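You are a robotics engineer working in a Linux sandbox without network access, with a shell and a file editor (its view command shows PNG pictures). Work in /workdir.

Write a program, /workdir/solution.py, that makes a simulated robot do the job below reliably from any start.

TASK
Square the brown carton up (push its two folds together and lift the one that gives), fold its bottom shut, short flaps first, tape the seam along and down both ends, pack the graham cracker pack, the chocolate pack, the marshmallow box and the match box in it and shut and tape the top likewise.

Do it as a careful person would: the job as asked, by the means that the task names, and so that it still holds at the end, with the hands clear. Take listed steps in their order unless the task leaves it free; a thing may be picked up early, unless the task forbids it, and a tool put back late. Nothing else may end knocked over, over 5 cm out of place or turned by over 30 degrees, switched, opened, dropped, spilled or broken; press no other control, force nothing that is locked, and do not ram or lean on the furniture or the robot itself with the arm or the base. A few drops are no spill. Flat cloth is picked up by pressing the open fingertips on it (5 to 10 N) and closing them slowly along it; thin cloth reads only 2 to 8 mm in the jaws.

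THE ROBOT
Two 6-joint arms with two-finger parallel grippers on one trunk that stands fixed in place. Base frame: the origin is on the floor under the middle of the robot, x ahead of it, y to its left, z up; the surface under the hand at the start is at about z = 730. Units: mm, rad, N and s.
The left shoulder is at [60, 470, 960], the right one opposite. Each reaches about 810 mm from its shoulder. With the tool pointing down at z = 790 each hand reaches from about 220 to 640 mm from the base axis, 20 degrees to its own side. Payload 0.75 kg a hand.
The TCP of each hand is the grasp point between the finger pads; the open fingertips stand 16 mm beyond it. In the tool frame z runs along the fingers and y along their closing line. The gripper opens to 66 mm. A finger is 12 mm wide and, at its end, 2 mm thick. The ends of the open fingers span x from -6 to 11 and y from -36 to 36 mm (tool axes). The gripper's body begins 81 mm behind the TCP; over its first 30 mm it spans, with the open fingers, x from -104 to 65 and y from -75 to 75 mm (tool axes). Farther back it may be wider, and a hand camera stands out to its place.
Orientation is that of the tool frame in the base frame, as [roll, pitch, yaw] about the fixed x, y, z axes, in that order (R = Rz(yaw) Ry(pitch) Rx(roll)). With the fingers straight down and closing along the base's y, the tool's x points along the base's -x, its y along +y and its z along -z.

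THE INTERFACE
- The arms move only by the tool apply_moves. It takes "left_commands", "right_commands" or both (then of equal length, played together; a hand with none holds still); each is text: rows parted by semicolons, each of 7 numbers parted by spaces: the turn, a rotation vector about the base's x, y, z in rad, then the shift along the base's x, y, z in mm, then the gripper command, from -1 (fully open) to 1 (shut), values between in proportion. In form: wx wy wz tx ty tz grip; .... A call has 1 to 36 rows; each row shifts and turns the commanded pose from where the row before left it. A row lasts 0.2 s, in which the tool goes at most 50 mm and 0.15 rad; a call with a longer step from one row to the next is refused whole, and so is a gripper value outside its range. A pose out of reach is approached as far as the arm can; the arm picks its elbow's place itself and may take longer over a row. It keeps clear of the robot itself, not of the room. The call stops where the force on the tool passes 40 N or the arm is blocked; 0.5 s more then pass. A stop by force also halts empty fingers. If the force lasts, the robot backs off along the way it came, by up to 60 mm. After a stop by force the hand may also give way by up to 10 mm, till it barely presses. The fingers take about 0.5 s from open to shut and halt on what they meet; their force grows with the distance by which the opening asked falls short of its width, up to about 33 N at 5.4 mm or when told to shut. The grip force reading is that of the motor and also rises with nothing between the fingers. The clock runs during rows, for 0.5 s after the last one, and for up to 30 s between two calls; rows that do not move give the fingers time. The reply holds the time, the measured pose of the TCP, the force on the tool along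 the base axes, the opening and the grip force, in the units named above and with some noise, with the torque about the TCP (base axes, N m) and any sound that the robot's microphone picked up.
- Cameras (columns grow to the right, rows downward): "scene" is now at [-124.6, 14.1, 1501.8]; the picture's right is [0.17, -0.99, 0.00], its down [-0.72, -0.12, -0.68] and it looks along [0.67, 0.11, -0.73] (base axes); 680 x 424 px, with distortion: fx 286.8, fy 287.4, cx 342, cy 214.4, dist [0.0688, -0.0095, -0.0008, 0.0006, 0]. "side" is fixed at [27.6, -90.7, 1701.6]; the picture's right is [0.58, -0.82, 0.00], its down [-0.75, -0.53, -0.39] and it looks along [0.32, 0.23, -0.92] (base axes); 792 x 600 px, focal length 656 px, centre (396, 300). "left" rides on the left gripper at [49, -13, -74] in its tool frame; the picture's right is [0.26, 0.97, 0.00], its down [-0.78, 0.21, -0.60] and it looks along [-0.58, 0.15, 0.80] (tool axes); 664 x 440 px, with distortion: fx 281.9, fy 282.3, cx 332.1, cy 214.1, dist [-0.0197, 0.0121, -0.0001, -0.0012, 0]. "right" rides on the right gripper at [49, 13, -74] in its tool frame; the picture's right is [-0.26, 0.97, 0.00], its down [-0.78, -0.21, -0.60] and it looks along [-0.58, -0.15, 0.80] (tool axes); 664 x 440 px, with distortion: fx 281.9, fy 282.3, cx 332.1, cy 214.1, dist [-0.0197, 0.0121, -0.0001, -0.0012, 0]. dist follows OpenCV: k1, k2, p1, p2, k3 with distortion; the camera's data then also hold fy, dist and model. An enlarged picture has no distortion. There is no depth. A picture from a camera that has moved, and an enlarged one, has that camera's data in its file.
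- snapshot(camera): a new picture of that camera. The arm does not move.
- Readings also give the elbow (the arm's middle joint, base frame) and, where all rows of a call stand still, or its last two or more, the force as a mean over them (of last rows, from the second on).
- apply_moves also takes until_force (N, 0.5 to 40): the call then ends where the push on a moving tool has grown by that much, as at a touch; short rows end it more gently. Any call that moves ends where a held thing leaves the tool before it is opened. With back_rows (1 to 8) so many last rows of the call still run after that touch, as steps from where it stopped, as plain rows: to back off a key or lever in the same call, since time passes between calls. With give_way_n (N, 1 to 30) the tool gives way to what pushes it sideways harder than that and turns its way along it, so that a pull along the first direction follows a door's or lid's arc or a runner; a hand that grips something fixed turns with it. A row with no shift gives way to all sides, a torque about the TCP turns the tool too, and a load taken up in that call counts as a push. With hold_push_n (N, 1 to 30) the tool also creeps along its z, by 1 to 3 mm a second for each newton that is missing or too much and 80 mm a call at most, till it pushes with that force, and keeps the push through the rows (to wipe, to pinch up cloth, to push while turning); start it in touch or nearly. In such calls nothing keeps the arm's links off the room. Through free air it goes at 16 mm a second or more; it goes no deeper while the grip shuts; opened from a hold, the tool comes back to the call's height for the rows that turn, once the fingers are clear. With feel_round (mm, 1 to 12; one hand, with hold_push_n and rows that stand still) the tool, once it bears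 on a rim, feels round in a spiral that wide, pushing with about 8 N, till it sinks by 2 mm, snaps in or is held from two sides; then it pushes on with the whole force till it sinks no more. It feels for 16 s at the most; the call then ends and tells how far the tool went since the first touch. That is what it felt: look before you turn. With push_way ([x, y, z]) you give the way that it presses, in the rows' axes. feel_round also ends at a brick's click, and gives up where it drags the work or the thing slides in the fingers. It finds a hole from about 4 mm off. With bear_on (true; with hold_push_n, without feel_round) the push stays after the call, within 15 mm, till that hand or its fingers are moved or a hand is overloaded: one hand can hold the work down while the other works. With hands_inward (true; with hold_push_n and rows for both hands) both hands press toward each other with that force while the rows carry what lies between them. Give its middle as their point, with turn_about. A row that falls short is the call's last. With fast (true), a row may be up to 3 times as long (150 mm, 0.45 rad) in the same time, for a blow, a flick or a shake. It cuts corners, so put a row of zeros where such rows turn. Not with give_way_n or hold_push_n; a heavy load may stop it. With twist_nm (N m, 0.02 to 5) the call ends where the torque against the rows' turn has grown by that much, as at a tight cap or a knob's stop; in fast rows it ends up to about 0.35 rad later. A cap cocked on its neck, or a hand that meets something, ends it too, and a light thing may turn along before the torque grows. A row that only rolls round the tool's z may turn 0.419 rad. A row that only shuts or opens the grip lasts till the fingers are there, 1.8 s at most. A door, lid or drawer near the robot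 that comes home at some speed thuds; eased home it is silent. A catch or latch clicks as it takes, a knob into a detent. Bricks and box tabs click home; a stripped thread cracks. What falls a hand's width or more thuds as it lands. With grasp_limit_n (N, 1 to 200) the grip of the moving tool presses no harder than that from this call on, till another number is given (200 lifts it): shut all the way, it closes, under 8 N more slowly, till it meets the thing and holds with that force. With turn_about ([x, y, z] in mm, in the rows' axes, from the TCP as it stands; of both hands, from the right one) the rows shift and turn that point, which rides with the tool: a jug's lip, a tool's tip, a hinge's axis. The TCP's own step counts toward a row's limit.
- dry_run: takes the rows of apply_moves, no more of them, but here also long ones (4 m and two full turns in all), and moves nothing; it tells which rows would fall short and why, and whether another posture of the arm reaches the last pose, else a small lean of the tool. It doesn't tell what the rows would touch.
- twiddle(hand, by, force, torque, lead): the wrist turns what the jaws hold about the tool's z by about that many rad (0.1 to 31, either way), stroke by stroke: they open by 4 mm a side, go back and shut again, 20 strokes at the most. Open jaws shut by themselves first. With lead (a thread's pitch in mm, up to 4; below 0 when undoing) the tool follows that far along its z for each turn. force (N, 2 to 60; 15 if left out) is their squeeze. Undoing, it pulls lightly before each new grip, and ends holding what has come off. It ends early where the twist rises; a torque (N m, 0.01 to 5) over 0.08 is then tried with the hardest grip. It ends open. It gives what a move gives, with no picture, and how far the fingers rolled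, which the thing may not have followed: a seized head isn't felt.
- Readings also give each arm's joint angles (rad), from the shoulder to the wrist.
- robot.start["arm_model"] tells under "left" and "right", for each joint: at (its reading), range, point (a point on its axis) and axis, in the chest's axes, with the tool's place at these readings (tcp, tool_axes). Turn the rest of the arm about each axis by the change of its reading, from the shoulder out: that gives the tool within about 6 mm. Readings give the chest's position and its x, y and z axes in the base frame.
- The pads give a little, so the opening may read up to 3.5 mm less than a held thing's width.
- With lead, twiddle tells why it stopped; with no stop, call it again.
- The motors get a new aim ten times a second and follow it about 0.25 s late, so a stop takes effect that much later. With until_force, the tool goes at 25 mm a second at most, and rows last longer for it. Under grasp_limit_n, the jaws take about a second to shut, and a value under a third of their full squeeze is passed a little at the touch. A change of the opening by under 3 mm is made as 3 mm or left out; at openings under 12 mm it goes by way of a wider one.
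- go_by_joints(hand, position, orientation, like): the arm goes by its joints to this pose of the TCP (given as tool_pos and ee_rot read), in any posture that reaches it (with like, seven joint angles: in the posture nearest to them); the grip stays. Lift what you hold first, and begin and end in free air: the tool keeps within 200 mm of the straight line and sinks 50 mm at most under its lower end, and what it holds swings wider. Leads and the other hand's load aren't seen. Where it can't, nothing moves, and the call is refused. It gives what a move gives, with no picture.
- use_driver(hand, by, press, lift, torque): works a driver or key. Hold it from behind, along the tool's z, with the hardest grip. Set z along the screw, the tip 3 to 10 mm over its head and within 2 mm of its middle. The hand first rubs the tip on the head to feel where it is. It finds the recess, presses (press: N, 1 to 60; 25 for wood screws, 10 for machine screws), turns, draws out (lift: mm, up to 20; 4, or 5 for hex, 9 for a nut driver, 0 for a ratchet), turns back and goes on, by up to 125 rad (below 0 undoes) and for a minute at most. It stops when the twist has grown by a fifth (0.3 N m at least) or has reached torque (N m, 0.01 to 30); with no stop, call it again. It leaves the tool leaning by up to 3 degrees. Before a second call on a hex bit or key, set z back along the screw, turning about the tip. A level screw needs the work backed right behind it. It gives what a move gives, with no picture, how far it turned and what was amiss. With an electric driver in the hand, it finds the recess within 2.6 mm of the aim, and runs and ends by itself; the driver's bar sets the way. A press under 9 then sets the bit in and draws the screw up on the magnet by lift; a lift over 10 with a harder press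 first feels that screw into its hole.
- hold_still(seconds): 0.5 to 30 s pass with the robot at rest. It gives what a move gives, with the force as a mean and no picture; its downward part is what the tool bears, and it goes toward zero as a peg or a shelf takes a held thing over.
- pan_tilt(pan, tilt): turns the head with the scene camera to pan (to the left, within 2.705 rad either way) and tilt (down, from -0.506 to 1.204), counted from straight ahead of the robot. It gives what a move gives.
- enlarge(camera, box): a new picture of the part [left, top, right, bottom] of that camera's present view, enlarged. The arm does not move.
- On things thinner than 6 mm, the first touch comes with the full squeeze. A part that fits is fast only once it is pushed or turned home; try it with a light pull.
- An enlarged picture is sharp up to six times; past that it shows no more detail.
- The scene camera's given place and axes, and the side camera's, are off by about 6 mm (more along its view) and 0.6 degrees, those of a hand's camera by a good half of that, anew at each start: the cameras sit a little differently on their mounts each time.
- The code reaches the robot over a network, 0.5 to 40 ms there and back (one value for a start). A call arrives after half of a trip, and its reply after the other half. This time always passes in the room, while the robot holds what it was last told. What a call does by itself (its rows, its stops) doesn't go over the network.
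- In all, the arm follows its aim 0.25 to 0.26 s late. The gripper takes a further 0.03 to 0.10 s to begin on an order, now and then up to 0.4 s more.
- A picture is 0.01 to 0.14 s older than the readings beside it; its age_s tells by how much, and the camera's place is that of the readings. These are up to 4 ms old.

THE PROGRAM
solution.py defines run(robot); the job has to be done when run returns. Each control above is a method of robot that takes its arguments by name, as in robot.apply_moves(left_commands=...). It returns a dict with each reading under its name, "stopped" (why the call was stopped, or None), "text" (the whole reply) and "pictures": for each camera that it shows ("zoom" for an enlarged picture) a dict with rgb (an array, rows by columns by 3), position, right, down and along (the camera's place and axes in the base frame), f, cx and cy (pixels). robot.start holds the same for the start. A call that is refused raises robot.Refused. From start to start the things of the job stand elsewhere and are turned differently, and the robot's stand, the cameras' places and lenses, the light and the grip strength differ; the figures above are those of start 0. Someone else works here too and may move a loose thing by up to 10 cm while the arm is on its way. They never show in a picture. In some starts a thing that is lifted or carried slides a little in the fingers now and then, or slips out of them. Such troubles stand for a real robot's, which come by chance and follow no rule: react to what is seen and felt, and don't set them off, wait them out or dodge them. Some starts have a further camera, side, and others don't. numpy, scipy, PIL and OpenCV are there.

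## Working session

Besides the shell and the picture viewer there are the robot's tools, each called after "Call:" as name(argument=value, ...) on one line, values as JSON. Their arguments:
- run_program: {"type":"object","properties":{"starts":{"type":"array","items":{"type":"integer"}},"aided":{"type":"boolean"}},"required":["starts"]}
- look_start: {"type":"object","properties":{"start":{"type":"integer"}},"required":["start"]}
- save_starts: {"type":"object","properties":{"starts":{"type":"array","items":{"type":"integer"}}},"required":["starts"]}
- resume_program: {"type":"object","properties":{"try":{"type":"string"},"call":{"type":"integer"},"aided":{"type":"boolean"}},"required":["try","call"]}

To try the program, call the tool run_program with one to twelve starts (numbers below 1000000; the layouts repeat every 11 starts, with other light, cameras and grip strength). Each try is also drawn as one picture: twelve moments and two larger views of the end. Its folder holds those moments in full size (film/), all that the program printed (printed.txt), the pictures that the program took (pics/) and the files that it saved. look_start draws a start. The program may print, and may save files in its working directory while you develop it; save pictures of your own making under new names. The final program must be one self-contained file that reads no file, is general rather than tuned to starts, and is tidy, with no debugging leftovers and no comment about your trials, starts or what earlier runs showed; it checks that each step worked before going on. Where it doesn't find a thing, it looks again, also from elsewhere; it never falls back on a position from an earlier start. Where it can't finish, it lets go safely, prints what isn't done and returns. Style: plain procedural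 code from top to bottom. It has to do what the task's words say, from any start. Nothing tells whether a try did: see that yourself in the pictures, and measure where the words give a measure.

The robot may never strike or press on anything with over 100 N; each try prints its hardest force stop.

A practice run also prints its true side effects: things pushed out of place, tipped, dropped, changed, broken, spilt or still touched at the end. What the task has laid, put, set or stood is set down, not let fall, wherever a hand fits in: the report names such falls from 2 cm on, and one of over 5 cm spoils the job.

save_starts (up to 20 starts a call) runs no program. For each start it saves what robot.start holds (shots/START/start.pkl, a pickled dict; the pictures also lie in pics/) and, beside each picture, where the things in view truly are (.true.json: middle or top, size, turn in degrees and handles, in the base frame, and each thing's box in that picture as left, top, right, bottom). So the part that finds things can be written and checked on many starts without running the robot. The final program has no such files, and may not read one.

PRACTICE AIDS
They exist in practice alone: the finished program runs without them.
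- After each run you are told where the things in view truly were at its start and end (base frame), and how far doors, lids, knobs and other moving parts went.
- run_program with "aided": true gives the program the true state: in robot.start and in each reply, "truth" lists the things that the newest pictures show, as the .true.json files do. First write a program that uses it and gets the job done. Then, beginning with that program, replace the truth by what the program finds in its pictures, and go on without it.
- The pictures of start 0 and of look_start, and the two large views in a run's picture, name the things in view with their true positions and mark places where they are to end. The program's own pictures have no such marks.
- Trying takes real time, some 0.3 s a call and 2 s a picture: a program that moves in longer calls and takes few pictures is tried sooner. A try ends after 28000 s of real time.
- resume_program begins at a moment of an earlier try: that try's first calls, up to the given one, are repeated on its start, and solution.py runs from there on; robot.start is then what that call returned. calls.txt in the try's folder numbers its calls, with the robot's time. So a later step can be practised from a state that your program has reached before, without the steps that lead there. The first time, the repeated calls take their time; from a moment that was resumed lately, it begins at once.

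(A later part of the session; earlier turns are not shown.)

```bash
cd /workdir; cat src/3see.py src/4survey.py
```

```text
# ---------------------------------------------------------------- seeing

# hue from, hue to (degrees, counted on past 360), saturation from, saturation to, least brightness
COLOURS = {'card': (18, 48, 0.25, 0.64, 0.18), 'table': (60, 150, 0.09, 0.31, 0.11), 'paper': (0, 360, 0, 0.2, 0.5),
           'green': (70, 135, 0.35, 1, 0.12), 'purple': (250, 322, 0.25, 1, 0.12), 'pink': (322, 368, 0.18, 0.56, 0.25),
           'yellow': (35, 58, 0.62, 1, 0.2), 'red': (350, 374, 0.58, 1, 0.15), 'roll': (15, 36, 0.68, 1, 0.15),
           'dull table': (60, 170, 0.07, 0.31, 0.11), 'shade': (40, 62, 0.09, 0.5, 0.11), 'inside': (12, 140, 0.3, 1, 0.02)}
# The most brightness, against the table's, of colours that glare on a pack would pass for.
DULL = {'dull table': 1.33, 'shade': 0.8}
TABLE_TINT = np.float32([0.894, 1, 0.793])
CORNERS = np.array([[x, y, z] for x in (-0.5, 0.5) for y in (-0.5, 0.5) for z in (-0.5, 0.5)])
MOUNT_SPREAD = {'left': vec(2.5, 2.5, 5, 0.005, 0.005, 0.005), 'right': vec(2.5, 2.5, 5, 0.005, 0.005, 0.005),
                'scene': vec(4, 4, 8, 0.008, 0.008, 0.008)}
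OFFSET_SPREAD = np.radians([0.7, 0.5, 0.5, 2.5, 2, 2.5])

LENGTH, WIDTH, HEIGHT, FLAP, BOARD = 230., 160., 100., 80., 3.5

mount_error = {camera: np.zeros(6) for camera in MOUNT_SPREAD}
balance = {}


def as_view(camera, picture):
    """A picture with its colours balanced on the table, and with what is needed to place its camera."""
    view = dict(picture, camera=camera, place=np.array(picture['position']),
                axes=np.column_stack([picture['right'], picture['down'], picture['along']]))
    rgb = cv2.GaussianBlur(picture['rgb'].astype(np.float32) / 255, (0, 0), 0.8)
    hue, saturation, brightness = cv2.split(cv2.cvtColor(rgb, cv2.COLOR_RGB2HSV))
    table = rgb[(hue > 56) & (hue < 175) & (saturation > 0.08) & (saturation < 0.36) & (brightness > 0.15)]
    if len(table) > 0.05 * hue.size:
        balance[camera] = TABLE_TINT / np.median(table / table[:, 1:2], axis=0), np.median(table[:, 1])
    gain, view['level'] = balance.get(camera, (1, 0.4))
    view['hsv'] = cv2.cvtColor(rgb * gain, cv2.COLOR_RGB2HSV)
    if camera in HANDS:
        p, R = read_pose(camera)
        view.update(joints=read_joints(camera), place=R.T @ (view['place'] - p), axes=R.T @ view['axes'])
    return view


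def eye(view):
    """The calibrated place and axes of the camera that took a view."""
    camera = view['camera']
    error = mount_error[camera]
    place, axes = view['place'] + view['axes'] @ error[:3], view['axes'] @ rotation(error[3:])
    if camera in HANDS:
        p, R = forward(camera, view['joints'] + joint_offset[camera])
        return p + R @ place, R @ axes
    return place, axes


def project(view, points):
    place, axes = eye(view)
    local = (points - place) @ axes
    return local[..., :2] / np.maximum(local[..., 2:], 15) * view['f'] + vec(view['cx'], view['cy'])


def hand_view(hand):
    reply = state['robot'].enlarge(camera=hand, box=state['full'][hand])
    return as_view(hand, reply['pictures']['zoom'])


def scene_view(point, width):
    """An enlarged picture from the head, about `width` mm across at a point."""
    whole = state['scene']
    rows, columns = whole['rgb'].shape[:2]
    half = min(width * whole['f'] / np.linalg.norm(point - whole['place']), columns) / 2 * vec(1, rows / columns)
    middle = np.clip(project(whole, point), half, vec(columns, rows) - half)
    reply = state['robot'].enlarge(camera='scene', box=[int(v) for v in np.r_[middle - half, middle + half]])
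    return as_view('scene', reply['pictures']['zoom'])


def sample(view, kind, points):
    """A picture's colours, as 'rgb' or 'hsv', at points."""
    pixels = np.clip(project(view, points), 0, np.array(view[kind].shape[1::-1]) - 1).astype(int)
    return view[kind][pixels[..., 1], pixels[..., 0]]


def mask(view, *colours):
    hue, saturation, brightness = cv2.split(view['hsv'])
    found = np.zeros(hue.shape, bool)
    for colour in colours:
        first, last, pale, strong, dark = COLOURS[colour]
        found |= (((hue - first) % 360 <= last - first) & (saturation >= pale) & (saturation <= strong)
                  & (brightness >= dark) & (brightness <= DULL.get(colour, np.inf) * view['level']))
    return found.astype(np.uint8)


def rim(view, colour, beyond=('table',), most=250):
    """Pixels where other colours end near a colour, each with its outward direction."""
    outside = cv2.morphologyEx(mask(view, *beyond), cv2.MORPH_OPEN, np.ones((5, 5)))
    near = cv2.dilate(cv2.morphologyEx(mask(view, colour), cv2.MORPH_OPEN, np.ones((3, 3))), np.ones((9, 9)))
    rows, columns = np.nonzero(near & outside & ~cv2.erode(outside, np.ones((3, 3))))
    keep = slice(None, None, 1 + len(rows) // most)
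    rows, columns = rows[keep], columns[keep]
    soft = cv2.GaussianBlur(outside.astype(np.float32), (0, 0), 2)
    outward = np.column_stack([cv2.Sobel(soft, -1, *order)[rows, columns] for order in ((1, 0), (0, 1))])
    outward /= np.linalg.norm(outward, axis=1, keepdims=True) + 1e-9
    return np.column_stack([columns, rows]) + 0.5 - 0.8 * outward, outward


def off_outline(view, parts, pixels):
    """How far pixels lie outside the outline of convex parts, and which way that outline faces there."""
    distance, facing = np.full(len(pixels), np.inf), np.zeros((len(pixels), 2))
    for flat in project(view, np.asarray(parts)):
        corners = flat[cv2.convexHull(flat.astype(np.float32), returnPoints=False)[:, 0]]
        sides = np.roll(corners, -1, axis=0) - corners
        normals = sides[:, ::-1] * vec(1, -1) / (np.linalg.norm(sides, axis=1, keepdims=True) + 1e-9)
        beyond = pixels @ normals.T - (corners * normals).sum(axis=1)
        nearer = beyond.max(axis=1) < distance
        distance[nearer], facing[nearer] = beyond.max(axis=1)[nearer], normals[beyond.argmax(axis=1)[nearer]]
    return distance, facing


def fit_outlines(rims, shapes, guess, spread, gates=(40, 15, 5, 2.5)):
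    """Fit numbers to rims (view, shape's name, pixels, outward); shapes(numbers) gives the parts under each name.

    Returns the numbers, their uncertainty and how many pixels agree."""
    guess, spread = np.asarray(guess, float), np.asarray(spread, float)
    scaled = np.zeros(len(guess))
    for gate in gates:
        parts, kept = shapes(guess + spread * scaled), []
        for view, name, pixels, outward in rims:
            distance, facing = off_outline(view, parts[name], pixels)
            kept.append((view, name, pixels[(np.abs(distance) < gate) & ((facing * outward).sum(axis=1) > 0.7)]))

        def misses(numbers):
            parts = shapes(guess + spread * numbers)
            distance = np.concatenate([off_outline(view, parts[name], pixels)[0] for view, name, pixels in kept])
            return np.r_[np.sign(distance) * np.sqrt(np.log1p((5 * distance / gate) ** 2)) * gate / 15, numbers]

        solved = least_squares(misses, scaled, diff_step=None, max_nfev=12, ftol=1e-3, method='trf')
        scaled = solved.x
    doubt = spread * np.sqrt(np.diag(np.linalg.inv(solved.jac.T @ solved.jac)))
    shapes(guess + spread * scaled)
    return guess + spread * scaled, doubt, sum(len(pixels) for _, _, pixels in kept)


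def placed(parts, pose):
    """Parts given about a point on the table, put at a pose (x, y, yaw in degrees)."""
    return np.asarray(parts) @ turn(Z, pose[2]).T + vec(pose[0], pose[1], TABLE)


def slab(start, end, half):
    """A board that runs from one (x, z) to another, with its inner face there, `half` to either side in y."""
    along = unit(np.subtract(end, start))
    return [[x - along[1] * t, y, z + along[0] * t] for x, z in (start, end) for y in (-half, half) for t in (0, BOARD)]


def lying(angle):
    """The tube on its side, about its left fold, with the short walls at an angle to the table."""
    left, low, rise = vec(0, BOARD), vec(LENGTH, BOARD), WIDTH * vec(np.cos(np.radians(angle)), np.sin(np.radians(angle)))
    return [slab(low, left, 132.5), slab(left, left + rise, 128.5), slab(left + rise, low + rise, 132.5), slab(low + rise, low, 128.5)]


def block(size, middle=None):
    return CORNERS * size + (size[2] / 2 * Z if middle is None else middle)


def share(view, parts, *colours):
    """How much of the parts' picture has one of these colours."""
    inside = np.zeros(view['rgb'].shape[:2], np.uint8)
    for flat in project(view, np.asarray(parts)):
        cv2.fillConvexPoly(inside, cv2.convexHull(np.clip(flat, -5000, 5000).astype(np.int32)), 1)
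    return (cv2.medianBlur(mask(view, *colours), 9) & inside).sum() / max(inside.sum(), 1)


def blobs(view, colour, height, fill=9):
    """Patches of a colour on the table, the largest first, as (middle, long and short side, yaw of the long side)."""
    grid = np.stack(np.meshgrid(np.arange(150, 800, 2.), np.arange(-720, 520, 2.), [TABLE + height]), axis=-1)[:, :, 0]
    pixels = (project(view, grid) - 0.5).astype(np.float32)
    plan_view = cv2.remap(mask(view, colour), pixels[..., 0], pixels[..., 1], cv2.INTER_NEAREST)
    plan_view = cv2.morphologyEx(plan_view, cv2.MORPH_OPEN, np.ones((3, 3), np.uint8))
    plan_view = cv2.morphologyEx(plan_view, cv2.MORPH_CLOSE, np.ones((fill, fill), np.uint8))
    found = []
    for contour in sorted(cv2.findContours(plan_view, cv2.RETR_EXTERNAL, cv2.CHAIN_APPROX_SIMPLE)[0], key=cv2.contourArea)[::-1]:
        middle, sides, yaw = cv2.minAreaRect(contour)
        found.append((grid[0, 0, :2] + 2 * vec(*middle), 2 * max(sides), 2 * min(sides), yaw + 90 * (sides[1] > sides[0])))
    return found


def calibrate(views, flat):
    """Find the joints' offsets and the cameras' mounts from views of the flat carton; returns its pose."""
    def shapes(numbers):
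        for k, hand in enumerate(HANDS):
            joint_offset[hand] = numbers[3 + 6 * k:9 + 6 * k]
        for k, camera in enumerate(MOUNT_SPREAD):
            mount_error[camera] = numbers[15 + 6 * k:21 + 6 * k]
        return {'flat': placed(lying(2), numbers)}

    rims = []
    for view in views:
        pixels, outward = rim(view, 'card', most=5000)
        near = np.nonzero(np.abs(off_outline(view, placed(lying(2), flat), pixels)[0]) < 70)[0]
        rims.append((view, 'flat', pixels[near[::1 + len(near) // 140]], outward[near[::1 + len(near) // 140]]))
    spread = np.r_[15, 15, 2, OFFSET_SPREAD, OFFSET_SPREAD, np.concatenate(list(MOUNT_SPREAD.values()))]
    return fit_outlines(rims, shapes, np.r_[flat, np.zeros(30)], spread, gates=(60, 30, 15, 8, 4, 2.5))


# ---------------------------------------------------------------- taking stock

PARKED = {'left': (vec(260, 520, 1050), DOWN), 'right': (vec(260, -520, 1050), DOWN)}
LENS = {'left': vec(49, -13, -74), 'right': vec(49, 13, -74)}
GAZE = {'left': vec(-0.40, 0.10, 0.91), 'right': vec(-0.40, -0.10, 0.91)}
SIDE = {'left': 1, 'right': -1}
PACK_SQUEEZE, FULL_SQUEEZE = 8, 200


def parked(hand):
    return np.linalg.norm(aim(hand)[0] - PARKED[hand][0]) < 15


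def park(*hands):
    for hand in hands:
        if not parked(hand):
            travel(hand, PARKED[hand])


def withdraw():
    """Let go, and take both hands up and away."""
    jaws(66, 66, grasp_limit_n=FULL_SQUEEZE)
    for hand in HANDS:
        p, R = aim(hand)
        ways = ({hand: [(p + way, R)]} for way in (70 * Z, 70 * unit(Z - R[:, 2]), -70 * R[:, 2], 20 * Z))
        if not parked(hand):
            play(next(filter(None, (plan(way, 12) for way in ways)), {hand: [state[hand]['q']]}))
    park(*HANDS)


def insist(step, *arguments):
    """Do a step that begins with a new look; after trouble, get clear and begin it anew."""
    for _ in range(3):
        try:
            return step(*arguments)
        except Trouble as trouble:
            note('   TROUBLE', repr(trouble), where(trouble)); dlook(w=900, tag='trouble')
            print('Trying again, as %s.' % trouble)
            withdraw()
    return step(*arguments)


def viewpoint(hand, place, target, roll):
    """The fingertip pose that puts a hand's camera at a place, with a target in the free part of its picture."""
    R = frame(target - place, Y) @ turn(Z, roll) @ frame(GAZE[hand], Y).T
    return place + R @ (TIP * Z - LENS[hand]), R


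def find_flat():
    """The flat carton's pose: the middle of its left fold, and the yaw of the way to the right one."""
    view = scene_view(vec(400, -60, TABLE), 900)
    for middle, long, short, yaw in blobs(view, 'card', 8, fill=5):
        if 340 < long < 440 and 190 < short < 310:
            yaw = yaw % 180 - 180
            guess = np.r_[middle - 195 * (turn(Z, yaw) @ X)[:2], yaw]
            pose, _, count = fit_outlines([(view, 'flat', *rim(view, 'card'))], lambda pose: {'flat': placed(lying(2), pose)},
                                          guess, (20, 20, 5))
            if count > 60:
                return pose, view
    raise Trouble('the flat carton is not in sight')


def survey():
    """Look at the flat carton from many postures, to learn where the hands and the cameras truly are."""
    jaws(66, 66)
    park(*HANDS)
    state['robot'].pan_tilt(pan=-0.04, tilt=0.9)
    state['scene'] = as_view('scene', state['robot'].snapshot(camera='scene')['pictures']['scene'])
    for _ in range(3):
        flat, overview = find_flat()
        middle, views = placed(195 * X, flat), [overview]
        for hand in HANDS:
            places = [vec(x, SIDE[hand] * y, z) for x, y, z in ((250, 0, 1020), (300, 170, 1040), (460, 120, 1060), (390, -40, 1080))]
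            poses = [viewpoint(hand, place, middle, roll) for place in places for roll in range(0, 360, 45)]
            options = [q for q in (posture(hand, pose) for pose in poses) if q is not None and clear(hand, [q])]
            chosen = options[:1]
            while len(chosen) < 10:
                chosen.append(max(options, key=lambda q: min(np.abs((q - c) * vec(2, 2, 2, 2, 2, 1)).sum() for c in chosen)))
            while chosen:
                chosen.sort(key=lambda q: -np.abs(q - state[hand]['q']).max())
                way = blend(state[hand]['q'], chosen.pop())
                if clear(hand, way) and play({hand: way}):
                    views.append(hand_view(hand))
            park(hand)
        if np.abs(find_flat()[0] - flat).max() < 6:
            break
    numbers, doubt, count = calibrate(views, flat)
    note('calibrated', len(views), count, 'flat', numbers[:3], 'offsets', np.degrees(numbers[3:15]), 'scene', numbers[27:30], np.degrees(numbers[30:]))
    for hand in HANDS:
        state[hand]['q'] = state[hand]['q'] + joint_offset[hand]
    need(count > 40 * len(views), 'the cameras do not agree about the carton')
```

```bash
cd /workdir; cat src/5things.py src/6square.py
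```

```text
# ---------------------------------------------------------------- the gun and the packs on the table

PACKS = {'chocolate pack': ('purple', vec(125, 50, 26)), 'match box': ('yellow', vec(85, 48, 26)),
         'graham cracker pack': ('green', vec(125, 55, 40)), 'marshmallow box': ('pink', vec(105, 56, 42))}
HUB, ROLLER = vec(34.5, 7.5, 29), vec(141.5, -50.5, 29)
RING = [vec(np.cos(a), np.sin(a), 0) for a in np.linspace(0, 2 * np.pi, 20, endpoint=False)]
HANDLE = [[x, -18 + y * b, 29 + z * c] for x in (-152, -27) for b, c in ((11, 11), (5, 17)) for y in (-1, 1) for z in (-1, 1)]
# A model lists the colour, the colours it may border on and the convex parts of each of a thing's pieces.
GUN = [('roll', ('table', 'paper'), [[HUB + 54.5 * r + z * Z for r in RING for z in (-24, 24)]]),
       ('red', ('roll',), [[HUB + 37 * r + z * Z for r in RING for z in (23, 24)]]),
       ('red', ('table', 'card'), [HANDLE])]
GUN_DOCK, PACKING_STATION = vec(470, -455, 55), vec(375, -5, 0)
# A grip is the fingertips' place and the tool's orientation in the thing's own frame.
SHOVE_GRIP = vec(-60, -18, 13), DOWN
WORK_GRIP = vec(-60, -18, 15), turn(Y, -45) @ DOWN @ turn(Z, 180)


def locate(model, view, guess):
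    """The pose of a thing that lies near a guess; None if it is not there."""
    rims = [(view, k, *rim(view, colour, beyond)) for k, (colour, beyond, _) in enumerate(model)]
    pose, doubt, count = fit_outlines(rims, lambda pose: [placed(parts, pose) for *_, parts in model], guess, (20, 20, 10))
    parts = placed(model[-1][2], pose)
    there = share(view, parts, model[-1][0]) > 0.15 and share(view, parts, 'dull table') < 0.18 and doubt.max() < 3
    note('   locate', view['camera'], model[-1][0], pose, doubt, count, np.round(100 * vec(share(view, parts, model[-1][0]), share(view, parts, 'dull table'))))
    return pose if there and count > 50 else None


def find_gun():
    for centre, width in ((vec(480, -420, TABLE), 650), (vec(450, -250, TABLE), 1100)):
        view = scene_view(centre, width)
        patches = blobs(view, 'red', 45, fill=3)[:4]
        hubs = [middle for middle, long, short, _ in patches if 55 < short and long < 100]
        handles = [middle for middle, long, short, _ in patches if long > 70]
        for hub, handle in ((a, b) for a in hubs for b in handles if 80 < np.linalg.norm(a - b) < 170):
            yaw = np.degrees(np.arctan2(*(hub - handle)[::-1])) - 11
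            pose = locate(GUN, view, np.r_[hub - (turn(Z, yaw) @ HUB)[:2], yaw])
            if pose is not None:
                return pose
    raise Trouble('the tape gun is not in sight')


def pack_model(name):
    colour, size = PACKS[name]
    return [(colour, ('dull table', 'shade'), [block(size)])]


def find_pack(name, view):
    colour, size = PACKS[name]
    for middle, _, _, yaw in blobs(view, colour, size[2] / 2)[:2]:
        for more in (0, 30, -30, 90):
            pose = locate(pack_model(name), view, np.r_[middle, yaw + more])
            if pose is not None:
                return pose
    raise Trouble('the %s is not in sight' % name)


def gripping(pose, grip, height=0.):
    return placed(grip[0], pose) + height * Z, turn(Z, pose[2]) @ grip[1]


def take(hand, model, pose, grip, width, squeeze, like=None):
    """Look closely at a thing, from ever nearer, and shut the fingers on it. Returns its pose."""
    jaws(**{hand: 66})
    for height in (110, 65, 65, 65):
        travel(hand, gripping(pose, grip, height), like)
        settle(hand)
        before, pose = pose, locate(model, hand_view(hand), pose)
        need(pose is not None, 'a thing is not where it was')
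        if height < 100 and np.abs(pose - before).max() < 4:
            break
    go(hand, gripping(pose, grip, 36), step=15)
    settle(hand, within=0.7)
    for height in (24, 12, 0):
        need(go(hand, gripping(pose, grip, height), step=6) and lag(hand)[2] > -5, 'the fingers came down on something')
    settle(hand)
    jaws(**{hand: 0}, grasp_limit_n=squeeze)
    rep('   took', hand)
    need(abs(gap(hand) - width) < 5, 'the fingers missed their grip')
    return pose


def let_go(hand, opening=66):
    jaws(**{hand: opening}, grasp_limit_n=FULL_SQUEEZE)
    shift(hand, 80 * Z, step=15)


def shove_gun(goal):
    """Slide the gun over the table to a pose, and note where it came from."""
    for _ in range(3):
        pose = find_gun()
        if 'gun home' in state and np.all(np.abs(pose - goal) < (20, 20, 8)):
            return
        pose = take('right', GUN, pose, SHOVE_GRIP, 22, FULL_SQUEEZE)
        note('   gun', pose, tr('tape gun'))
        state.setdefault('gun home', pose)
        go('right', [gripping(pose + (goal - pose) * part, SHOVE_GRIP, 1) for part in np.linspace(0, 1, 7)[1:]], step=12)
        settle('right', within=2)
        let_go('right')
        park('right')
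    raise Trouble('the tape gun does not stay where it is put')


def pack_grips(pose, size, leans=(0,), rolls=(0,)):
    """Grips across a pack's width that the left hand can reach, the most upright first."""
    tilts = sorted(((lean, roll) for lean in leans for roll in rolls), key=lambda tilt: abs(tilt[0]) + 3 * abs(tilt[1]))
    attitudes = [turn(Y, lean) @ turn(X, roll) @ DOWN @ turn(Z, flip) for lean, roll in tilts for flip in (0, 180)]
    grips = [(vec(8 * R[0, 0], 0, min(size[2] - 14, 23)), R) for R in attitudes]
    margins = [shift * 14 * unit(np.r_[pose[:2] - SHOULDER['left'][:2], 0]) for shift in (0, 1)]
    return [grip for grip in grips if all(posture('left', (p + margin, R)) is not None for margin in margins
                                          for p, R in (gripping(pose, grip), gripping(pose, grip, 110)))]


def packing_grips(pose, size, margin=0):
    """Upright grips on a pack that keep the hand off the carton, as it stands open for packing."""
    bulk = placed(0 * Z, PACKING_STATION), X, vec(LENGTH / 2 + 5, WIDTH / 2 + 58, HEIGHT + FLAP) + margin
    return [grip for grip in pack_grips(pose, size)
            if not touches(bulk, gripping(pose, grip)[0] + (HAND_POINTS - TIP * Z) @ gripping(pose, grip)[1].T)]


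def packs_view():
    return scene_view(vec(440, 200, TABLE), 850)


def carry(name, pose, grip, way, step):
    """Take a pack that was picked up at a pose along a way; if it meets something, put it back."""
    def held():
        return abs(gap('left') - PACKS[name][1][1]) < 6

    try:
        need(go('left', way, step) and held(), 'the %s did not get to its place' % name)
    except Trouble:
        p, R = aim('left')
        if held():
            go('left', [(vec(p[0], p[1], TABLE + 200), R), gripping(pose, grip, 175), gripping(pose, grip, 2)], step=12)
        raise


def fetch(name):
    """Move a pack that lies in the carton's way, or too far off for an upright grip, to a free place."""
    size = PACKS[name][1]
    for _ in range(3):
        view = packs_view()
        pose = find_pack(name, view)
        note('  ', name, pose, tr(name))
        if packing_grips(pose, size):
            return pose
        spots = [vec(x, y, pose[2] + (yaw - pose[2] + 90) % 180 - 90) for x in range(280, 620, 20) for y in range(170, 470, 20) for yaw in (0, 90)]
        spots = [spot for spot in spots if packing_grips(spot, size, 10)
                 and share(view, placed([block(size * vec(1, 1, 0) + vec(24, 36, 1))], spot), 'table') > 0.95]
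        ways = ((grip, spot) for grip in pack_grips(pose, size, range(-30, 31, 10), (0, -6, 6, -11, 11))
                for spot in sorted(spots, key=lambda spot: np.linalg.norm(spot - pose))
                if plan({'left': [gripping(pose, grip, 70), gripping(spot, grip, 70), gripping(spot, grip)]}, 30,
                        {'left': posture('left', gripping(pose, grip))}))
        grip, spot = next(ways, (None, None))
        need(grip, 'there is no way to move the ' + name)
        pose = take('left', pack_model(name), pose, grip, size[1], PACK_SQUEEZE)
        note('   to', spot, 'grip', grip[1][:, 2])
        carry(name, pose, grip, [gripping(pose, grip, 70), gripping(spot, grip, 70), gripping(spot, grip, 12)], 15)
        go('left', gripping(spot, grip, 1), step=5)
        let_go('left')
        park('left')
    raise Trouble('the %s does not stay where it is put' % name)


def make_room():
    insist(shove_gun, GUN_DOCK)
    for name in PACKS:
        insist(fetch, name)


# ---------------------------------------------------------------- squaring the carton up

BENCH = vec(385, 55, -90)


def edgewise(toward, lean):
    """Tool orientation that leans on the fingers' edge, the tips ahead and the camera on top."""
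    return frame(leaning(toward, lean), np.cross(toward, Z))


def find_tube(guess):
    """The lying tube's pose and the angle of its short walls, which are near a guess."""
    view = scene_view(placed(vec(140, 0, 60), guess), 750)
    rims = [(view, 0, *rim(view, 'card', ('table', 'paper')))]
    fits = [fit_outlines(rims, lambda numbers: [placed(lying(numbers[3]), numbers)], guess + vec(0, 0, 0, more), (20, 20, 5, 15))
            for more in (0, -25, 15)]
    numbers, doubt, count = max(fits, key=lambda fit: fit[2])
    note('   tube', numbers, doubt, count, len(rims[0][2]), 'true', true_tube())
    need(count > 0.4 * len(rims[0][2]) and doubt.max() < 4, 'the carton is not where it was')
    return numbers


def drag():
    """Slide the flat carton under two fingertips to where both hands can work on it."""
    for _ in range(4):
        flat = find_flat()[0]
        note('   flat', flat, true_tube())
        if np.all(np.abs(flat - BENCH) < (12, 12, 4)):
            return flat
        for lean in (10, 14, 18, 22):
            tips = [{hand: (placed(vec(along, 0, 10), flat + (BENCH - flat) * part), edgewise(-SIDE[hand] * Y, lean))
                     for hand, along in zip(HANDS, (35, 325))} for part in np.linspace(0, 1, 6)]
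            if all(posture(hand, (p - 12 * SIDE[hand] * Y, R)) is not None for pair in tips for hand, (p, R) in pair.items()):
                break
        jaws(0, 0)
        for hand in HANDS:
            travel(hand, raised(tips[0][hand], 70))
        move(**{hand: raised(tips[0][hand], 8) for hand in HANDS}, step=15)
        need(creep({hand: -Z for hand in HANDS}, 30, give=6), 'the fingers do not find the carton')
        rep('   on it')
        depth = {hand: (aim(hand)[0] - tips[0][hand][0])[2] for hand in HANDS}
        move(**{hand: [raised(pair[hand], depth[hand]) for pair in tips[1:]] for hand in HANDS}, step=10)
        rep('   dragged')
        move(**{hand: raised(tips[-1][hand], 70) for hand in HANDS}, step=10)
        park(*HANDS)
    raise Trouble('the flat carton does not follow the fingers')


def squeeze_open(flat, height):
    """Push the folds together, the right one at a height, and lift that one. Returns the path of its hand if it gave."""
    across = turn(Z, flat[2]) @ X
    stop, fold = placed(-13 * X, flat), placed((LENGTH + WIDTH + 13) * X, flat)
    hook = frame(leaning(-across, 25), -across)
    outer = -33 * hook[:, 1]
    ready = {'left': (stop + 10 * Z, edgewise(across, 18)), 'right': (fold - outer + 10 * Z, hook)}
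    jaws(0, 66)
    for hand in HANDS:
        travel(hand, raised(ready[hand], 90))
    move(**ready, step=20)
    settle(*HANDS)
    need(creep({hand: -Z for hand in HANDS}, 26), 'the fingers do not find the table')
    rep('   table')
    table = tip('right')[2]
    go('right', ((fold - outer) * vec(1, 1, 0) + (table + height) * Z, hook), step=5)
    settle('right', within=0.5)
    need(creep({'right': -across}, 50, step=2.5), 'the fingers do not find the folds')
    rep('   folds')
    stop, hinge, span = aim('left')[0], tip('right') - WIDTH * across - 5.6 * Z, np.linalg.norm(tip('right') + outer - tip('left'))
    note('   height', tip('right')[2] - table, 'span', span)

    def lifted(angle, push):
        return hinge + (WIDTH - push) * (np.cos(np.radians(angle)) * across + np.sin(np.radians(angle)) * Z), hook

    def backing(push, lean=18):
        return stop + push * across + (lean - 18) * 0.2 * Z, edgewise(across, lean)

    gave = move(left=[backing(8), backing(14), backing(14), backing(11)],
                right=[lifted(3, 11), lifted(7, 18), lifted(14, 18), lifted(24, 14)], step=3)
    rep('   24'); note('   span', np.linalg.norm(tip('right') + outer - tip('left')) - span)
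    if gave and np.linalg.norm(tip('right') + outer - tip('left')) < span - 4:
        return lifted, backing
    move(left=backing(-6), right=lifted(1, -8), step=8)
    return None


def square():
    """Open the flat carton, and bend it past square for long enough that it rests square."""
    for height in (10, 8.5, 11.5, 7, 10):
        flat = drag()
        paths = squeeze_open(flat, height)
        if paths:
            break
        move(**{hand: raised(aim(hand), 90) for hand in HANDS})
        park(*HANDS)
    need(paths, 'the folds do not give')
    lifted, backing = paths
    move(left=[backing(6, 26), backing(5, 35)], right=[lifted(32, 12), lifted(45, 11)], step=8)
    go('right', [lifted(angle, push) for angle, push in ((55, 11), (65, 12), (75, 14), (84, 16), (90, 17))], step=8)
    rep('   90')
    go('left', [raised(backing(-6, 35), 8), raised(backing(-30, 30), 70), raised(backing(-170, 18), 220)], step=15)
    go('right', [lifted(angle, push) for angle, push in ((98, 17), (106, 15), (114, 12), (122, 9), (130, 7), (137, 6))], step=8)
    rep('   135')
    state['robot'].hold_still(seconds=10)
    shift('right', 130 * Z, step=25)
    park(*HANDS)
    state['tube'] = find_tube(np.r_[flat, 90])


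def stand_up():
    """Pinch the upper bottom flap, and set the tube down on its top flaps."""
    *pose, angle = state['tube']
    half = WIDTH / 2 * (turn(Y, -angle) @ X)
    middle, pinch = placed(vec(LENGTH / 2, 0, 3) + half, pose), half + vec(0, -95, 2)
    facing, final = pose[2], FLAP_STATION[2] - 180
    goal = placed(0 * Z, FLAP_STATION)
    aside = goal - 45 * Y

    def hanging(place, yaw, pitch, clearance):
        attitude = turn(Z, yaw) @ turn(X, -pitch)
        centre = np.array(place)
        centre[2] = TABLE + 132 * np.sin(np.radians(pitch)) + 82 * np.cos(np.radians(pitch)) + clearance
        return centre + attitude @ pinch, attitude @ frame(Y, -Z)

    inward, R = turn(Z, facing) @ Y, hanging(middle, facing, 25, 0)[1]
    on_flap = middle + turn(Z, facing) @ pinch
    jaws(right=56)
    travel('right', (on_flap - 65 * inward + 100 * Z, R))
    go('right', [(on_flap - 65 * inward + 8 * Z, R), (on_flap, R)], step=15)
    settle('right')
    state['right']['gap'] = 0
    go('right', (on_flap + 45 * inward - 45 * R[:, 2], R), step=6)
    jaws(right=0)
    go('right', hanging(middle, facing, 25, 30), step=12)
    parts = np.linspace(0, 1, 7)[1:]
    tipping = [hanging(middle + (aside - middle) * part ** 0.5, facing + (-135 - facing) * part ** 2, 25 + 65 * part, 32) for part in parts]
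    turning = [hanging(aside + (goal - aside) * part ** 2, -135 + (final + 135) * part, 90, 32 - 8 * part) for part in parts]
    need(go('right', tipping + turning, step=20), 'the carton slipped')
    go('right', hanging(goal, final, 90, 0), step=6)
    rep('   stood', 'right')
    jaws(right=40)
    shift('right', 75 * Z)
    stands(box=FLAP_STATION, rim=UPENDED, short=0, long=0)
    park('right')
```

```bash
cd /workdir; cat src/7flaps.py src/8atape.py
```

```text
# ---------------------------------------------------------------- folding the flaps

# Height of the upper long flaps' creases above the table; the short flaps' lie a little lower.
UPENDED, UPRIGHT, STEP = 182., 103., 4.
# Poses of the standing carton: its middle, and the yaw of its seam.
FLAP_STATION = vec(372, -45, -45)
TAPE_STATION = {UPENDED: vec(365, -120, -12), UPRIGHT: vec(400, -115, -12)}


def standing(rim_height, short, long):
    """The standing carton, with its upper flaps bent inward by these angles."""
    parts = [block(vec(LENGTH + 2 * BOARD, WIDTH + 2 * BOARD, rim_height - 6))]
    for yaw, angle in ((0, short), (180, short), (-90, long), (90, long)):
        reach, half, crease = (WIDTH / 2, LENGTH / 2 - 2, rim_height - 2) if yaw % 180 else (LENGTH / 2, WIDTH / 2 - 3, rim_height - 6)
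        end = (-reach + FLAP * np.sin(np.radians(angle)), crease + FLAP * np.cos(np.radians(angle)))
        parts.append(np.array(slab((-reach, crease), end, half)) @ turn(Z, yaw).T)
    return parts


def stands(**news):
    """Note the standing carton's pose (box), its rim's height, or how far its short or long flaps are bent inward."""
    state.update(news)
    flare = FLAP * np.sin(np.radians(max(0, -state['long'])))
    size = vec(LENGTH / 2 + 5, WIDTH / 2 + 5 + flare, state['rim'] + 5 + FLAP * (state['long'] < 80))
    state['bulk'] = placed(0 * Z, state['box']), box_axes()[0], size


def see_carton(parts, guess, height):
    """The pose of the carton, which has the shape of these parts, in a new picture."""
    view = state['view'] = scene_view(placed(height * Z, guess), 680)
    rims = [(view, 0, *rim(view, 'card', ('table', 'paper'), most=500))]
    fits = [fit_outlines(rims, lambda pose: [placed(parts, pose)], guess, (20, 20, 8), gates=(gate, 25, 10, 5, 3)) for gate in (30, 110)]
    pose, doubt, count = max(fits, key=lambda fit: fit[2])
    empty = share(view, placed(parts, pose), 'table')
    note('   box', pose, doubt, count, len(rims[0][2]), round(100 * empty), 'true', true_box())
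    need(count > 60 and empty < 0.1 and doubt.max() < 3, 'the carton is not where it was')
    return pose


def find_box():
    """Look where the carton stands now."""
    stands(box=see_carton(standing(state['rim'], state['short'], state['long']), state['box'], state['rim'] - 20))


def on_box(x, y, z):
    """A point given along the seam, to its left and above the rim."""
    return placed(vec(x, y, state['rim'] + z), state['box'])


def box_axes():
    return turn(Z, state['box'][2]) @ X, turn(Z, state['box'][2]) @ Y


def pushing(toward, lean):
    """Tool orientation that leans on the fingers' edge, the tips ahead and the camera below."""
    return edgewise(unit(toward), lean) @ turn(Z, 180)


def on_flap(crease, inward, angle, radius, off, R):
    """The pose of shut fingers that touch the outer face of a flap, bent inward by an angle."""
    along = np.sin(np.radians(angle)) * inward + np.cos(np.radians(angle)) * Z
    outer = np.sin(np.radians(angle)) * Z - np.cos(np.radians(angle)) * inward
    return crease + radius * along + (2 + off + 5.5 * abs(R[:, 0] @ outer) + 2 * abs(R[:, 1] @ outer)) * outer, R


def fold_short():
    """Bend both short flaps far into the carton, for long enough that they rest level."""
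    seam, _ = box_axes()

    def at(angle, radius=55, lean=48, off=0):
        return {hand: on_flap(on_box(-113 * SIDE[hand], 0, -STEP), SIDE[hand] * seam, angle, radius, off, pushing(SIDE[hand] * seam, lean))
                for hand in HANDS}

    jaws(0, 0)
    for hand in HANDS:
        travel(hand, at(0, off=30)[hand])
    move(**at(0, off=20), step=15)
    settle(*HANDS)
    move(**together([at(angle) for angle in (0, 15, 30, 45)] + [at(60, 45, 32)]
                    + [at(angle, 42, 32 if angle < 140 else 25) for angle in range(75, 166, 15)]), step=8)
    rep('   bent')
    state['robot'].hold_still(seconds=12)
    move(**together([at(angle, 42, 32) for angle in range(140, 50, -20)]), step=10)
    move(**{hand: raised(aim(hand), 90) for hand in HANDS})
    stands(short=87)
    park(*HANDS)


def bring_box(goal):
    """Take the carton by its right long flap to a pose, unless it stands there."""
    for _ in range(4):
        find_box()
        start, lift = state['box'], 25 if state['rim'] == UPENDED else 2
        if np.all(np.abs(start - goal) < (9, 9, 5)):
            return
        bent = turn(X, -state['long'])
        R = bent @ turn(Y, -0.55 * state['long']) @ DOWN

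        def at(part, radius=48, height=0):
            pose = start + (goal - start) * part
            return placed(vec(0, -WIDTH / 2 - BOARD / 2, state['rim'] + height) + radius * bent @ Z, pose), turn(Z, pose[2]) @ R

        jaws(right=56)
        travel('right', at(0, 115))
        go('right', at(0), step=15)
        settle('right')
        jaws(right=0)
        rep('   pinched', 'right')
        go('right', [at(part, height=lift) for part in np.linspace(0, 1, 4)], step=12)
        go('right', at(1), step=6)
        settle('right', within=2)
        jaws(right=40)
        go('right', at(1, 125), step=15)
        stands(box=goal)
        park('right')
    raise Trouble('the carton does not stay where it is put')


def holding_down(along, height, aside=0, lean=42, skew=40):
    """The pose of the open left hand across the seam, at a height above the shut flaps."""
    return on_box(along, aside, 6.5 + height), pushing(turn(Z, -skew) @ box_axes()[0], lean)


def fold_long():
    """Fold both long flaps, and leave the left hand holding them down."""
    seam, side = box_axes()
    attitude = {'left': pushing(0.3 * seam - side, 48), 'right': pushing(side - 0.2 * seam, 48)}

    def at(angle, off=-6, radius=62):
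        return {hand: on_flap(on_box(15, 81.5 * SIDE[hand], 0), -SIDE[hand] * side, angle, radius, off, attitude[hand]) for hand in HANDS}

    first = state['long'] - 20
    jaws(0, 0)
    for hand in HANDS:
        travel(hand, raised(at(first, 5, 105)[hand], 40))
    move(**together([at(first, 5, 105), at(first, 5)]), step=15)
    settle(*HANDS)
    move(**together([at(angle) for angle in np.linspace(first, 30, 8)[1:]]), step=8)
    rep('   30')
    need(all(np.linalg.norm(lag(hand)) < 16 for hand in HANDS), 'the long flaps jam')
    move(**together([at(angle) for angle in (45, 60, 75, 90)]), step=8)
    rep('   90')
    state['robot'].hold_still(seconds=10)
    go('left', [at(angle, 0)['left'] for angle in (80, 60, 40)], step=15)
    state['left']['gap'] = 66
    go('left', holding_down(-45, 75, 25))
    go('left', [holding_down(-45, height, aside) for height, aside in ((45, 14), (22, 6), (0, 0), (-20, 0))], step=8)
    p, R = aim('right')
    go('right', [(p + 25 * Z, R), (p + 70 * Z - 70 * side, R)], step=15)
    stands(long=90, tacked=False)
    park('right')
    rep('   held', 'left'); dlook(on_box(0, 0, 0), 500, 'held')


def fold_flaps():
    bring_box(FLAP_STATION)
    fold_short()
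    bring_box(TAPE_STATION[state['rim']])
    fold_long()


# ---------------------------------------------------------------- taping

END = LENGTH / 2 + BOARD
WRIST_UNDER = vec(0, 0, 0, -1.8, -0.8, -2.5)


def gun_attitude(yaw, pitch, roll=90):
    return turn(Z, yaw) @ turn(Y, pitch) @ turn(X, roll)


def wielding(roller, attitude):
    """The right hand's pose that puts the gun's roller at a place."""
    place, R = state['held']
    return roller + attitude @ (place - ROLLER), attitude @ R


def rolling(along, height, pitch, aside=0):
    """The right hand's pose with the roller at a place along the seam, and at a height above the shut flaps."""
    return wielding(on_box(along, aside, 2 + height), gun_attitude(state['box'][2], pitch))


def beside():
    return rolling(END + 25, UPENDED - state['rim'], 80, -170)


def on_nose(pose):
    """Poses that roll the gun up from lying at a pose till it stands on its roller, and lift it."""
    poses = []
    for part in np.linspace(0, 1, 11):
        attitude = gun_attitude(pose[2] - (pose[2] + 5) * part, 55 * part, 90 * part)
        height = ROLLER[2] * abs(attitude[2, 2]) + 12 * np.hypot(*attitude[2, :2])
        poses.append(wielding(placed(np.r_[ROLLER[:2], height], pose), attitude))
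    return poses + [wielding(vec(520, -350, 800), gun_attitude(-8, 60))]


def lift_gun():
    pose = take('right', GUN, find_gun(), WORK_GRIP, 22, FULL_SQUEEZE, WRIST_UNDER)
    state['held'] = WORK_GRIP
    note('   gun', pose, tr('tape gun'))
    need(go('right', on_nose(pose), step=15) and swing('right', beside()), 'the tape gun slipped')
    go('right', rolling(END + 15, max(40, UPENDED - state['rim']), 80, -80), step=20)


def lay_gun():
    p, R = aim('right')
    roller = p + R @ state['held'][1].T @ (ROLLER - state['held'][0])
    go('right', [raised((p, R), max(0, on_box(0, 0, 25)[2] - roller[2])), beside()])
    poses = on_nose(GUN_DOCK)[::-1]
    swing('right', poses[0], vec(0, 0, 0, -2, -0.8, 0.8))
    go('right', poses[1:], step=15)
    let_go('right')
    park('right')


def sight_gun():
    """Hold the gun over the far end, and see how far it has swung in the fingers and where the carton stands."""
    go('right', rolling(END + 5, 40, 80), step=12)
    settle('right', within=2)
    p, R = tip_pose('right')
    view = scene_view(p - 110 * Z, 400)
    band = np.array([[[x, -40, z] for x in range(30, 130, 5)] for z in (-3, 0, 9, 13, 45, 49, 58, 61)], float)

    def match(grip):
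        hue, saturation, _ = sample(view, 'hsv', p + (band - grip[0]) @ grip[1] @ R.T).T
        rows = (saturation * (np.abs(hue - 30) < 15)).mean(axis=0)
        return rows[2:6].mean() - rows[[0, 1, 6, 7]].mean()

    grips = [(WORK_GRIP[0], turn(Y, swung) @ WORK_GRIP[1]) for swung in np.arange(-12, 12.1, 0.25)]
    scores = np.convolve([match(grip) for grip in grips], np.ones(7) / 7, 'same')
    note('   swung', np.argmax(scores) / 4 - 12, 'score', round(100 * scores.max()))
    need(scores.max() > 0.15 and gap('right') > 15, 'the tape gun is not in the hand as it should be')
    state['held'] = grips[np.argmax(scores)]
    find_box()
    gunlog('sighted', False)


def hold_box(along):
    """Press the carton down with the left hand, behind or before its middle."""
    lean, skew = (42, 40) if along < 0 else (55, 80)
    travel('left', holding_down(along, 70, 0, lean, skew))
    go('left', holding_down(along, 5, 0, lean, skew))
    go('left', holding_down(along, -22, 0, lean, skew), step=6)
    rep('   holding', 'left')


def release_box():
    if not parked('left'):
        shift('left', 70 * Z)
        park('left')


def press_roller(poses, twist):
    """Go through poses till the tape is heard to take or the gun bears a twist; returns the number of the last one."""
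    def torque():
        return np.array(state['reading']['right_ft_torque']) @ box_axes()[1]

    free, rips = torque(), state['rips']
    for k, pose in enumerate(poses):
        need(go('right', pose, step=4), 'the tape gun ran into something')
        if state['rips'] > rips or abs(torque() - free) > twist:
            break
    gunlog('press %d' % k, False)
    return k


def tape_far_end(more):
    go('right', [rolling(END + 24, 25, 85), rolling(END + 22, -52, 85)], step=8)
    settle('right', within=2)
    depth = 4 * press_roller([rolling(END - 4 * k, -52, 85) for k in range(11)], 0.8) + 4 + more
    go('right', [rolling(END - depth, height, 85) for height in (-52, -4)], step=4)
    gunlog('up')
    go('right', [rolling(END + 20, -8, 85), rolling(END + 20, 25, 85)], step=8)


def tape_top(more):
    def at(along, height):
        return rolling(along, height, 72.5 + along / 15)

    rips = state['rips']
    go('right', at(END - 22, 26), step=8)
    settle('right', within=1.5)
    need(creep({'right': -Z}, 36, give=6, step=3), 'the roller does not find the carton')
    height = 26 + (aim('right')[0] - at(END - 22, 26)[0])[2] - 3 - more
    gunlog('down %.0f' % height, False)
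    go('right', [at(END - 13, height), at(END - 75, height)], step=4)
    gunlog('top')
    state['tacked'] |= state['rips'] > rips
    need(state['tacked'], 'the tape does not take on the flaps')
    release_box()
    find_box()
    go('right', at(-END - 3, height + 2), step=4)
    gunlog('top')
    go('right', at(-END - 3, 25), step=8)


def tape_near_end(more):
    pitch = 22 if state['rim'] == UPENDED else 26

    def at(depth, height):
        return rolling(-END - 12 + depth, height + 0.9 * depth, pitch)

    go('right', [rolling(-END - 30, 25, 45), rolling(-END - 30, 0, pitch)], step=8)
    hold_box(30)
    go('right', rolling(-END - 22, -10, pitch), step=4)
    settle('right', within=2)
    depth = 3 * press_roller([at(3 * k, -10) for k in range(10)], 0.7) + 3 + more
    go('right', [at(depth, -10), at(depth, -50)], step=4)
    gunlog('down')
    go('right', [rolling(-END - 30, -45, pitch + 3), rolling(-END - 30, 0, 35)], step=6)
    go('right', [rolling(-END - 30, 60, 45), rolling(-END - 30, 60, 60, -120)], step=12)


def bare(view, places):
    """Whether there is a stretch without tape among places on the seam, given along it and above the shut flaps."""
    points = np.array([[[on_box(along, middle + aside, 2 + height) for aside in range(-9, 10, 2)] for along, height in places]
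                       for middle in (-45, 0, 45)])
    right, seam, left = np.log(10 + np.median(sample(view, 'rgb', points), axis=2))
    contrast = np.min([np.linalg.norm(seam - card, axis=1) for card in (left, right, (left + right) / 2)], axis=0)
    note('   tape', np.round(100 * contrast).astype(int))
    return bool(np.any(np.convolve(contrast < 0.08, np.ones(3), 'valid') == 3))


def untaped():
    """Which of the far end, the top and the near end still lack tape."""
    find_box()
    view = scene_view(on_box(-20, 0, 0), 450)
    top = bare(view, [(along, 0) for along in np.arange(-END + 5, END - 4, 4)])
    near = bare(view, [(-END, -depth) for depth in range(6, 48, 4)])
    target = on_box(END, 0, -30)
    poses = [viewpoint('right', on_box(END + 100, aside, 110), target, roll) for aside in (-80, -110, -140) for roll in range(0, 360, 30)]
    poses = [pose for pose in poses if ease('right', pose) > 0 and clear('right', [posture('right', pose)])]
    need(poses, 'the far end cannot be seen')
    travel('right', max(poses, key=lambda pose: min(ease('right', pose), 0.25)))
    far = bare(hand_view('right'), [(END, -depth) for depth in range(6, 48, 4)])
    park('right')
    return far, top, near


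def lay_strip(more):
    """Run the gun up the far end, along the seam and down the near end, pressing by `more` mm further than usual."""
    lift_gun()
    try:
        go('left', holding_down(-45, -22), step=6)
        sight_gun()
        tape_far_end(more)
        sight_gun()
        tape_top(more)
        tape_near_end(more)
        release_box()
    finally:
        lay_gun()


def tape_seam():
    for more in (0, 3, 6, 6):
        try:
            if state['tacked']:
                release_box()
                find_box()
                hold_box(-45)
            lay_strip(more)
            need(not any(untaped()), 'a part of the seam is bare')
            return
        except Trouble as trouble:
            note('   TROUBLE', repr(trouble), where(trouble)); dlook(w=900, tag='trouble')
            print('Taping again, as %s.' % trouble)
    raise Trouble('the tape does not take all along the seam')
```

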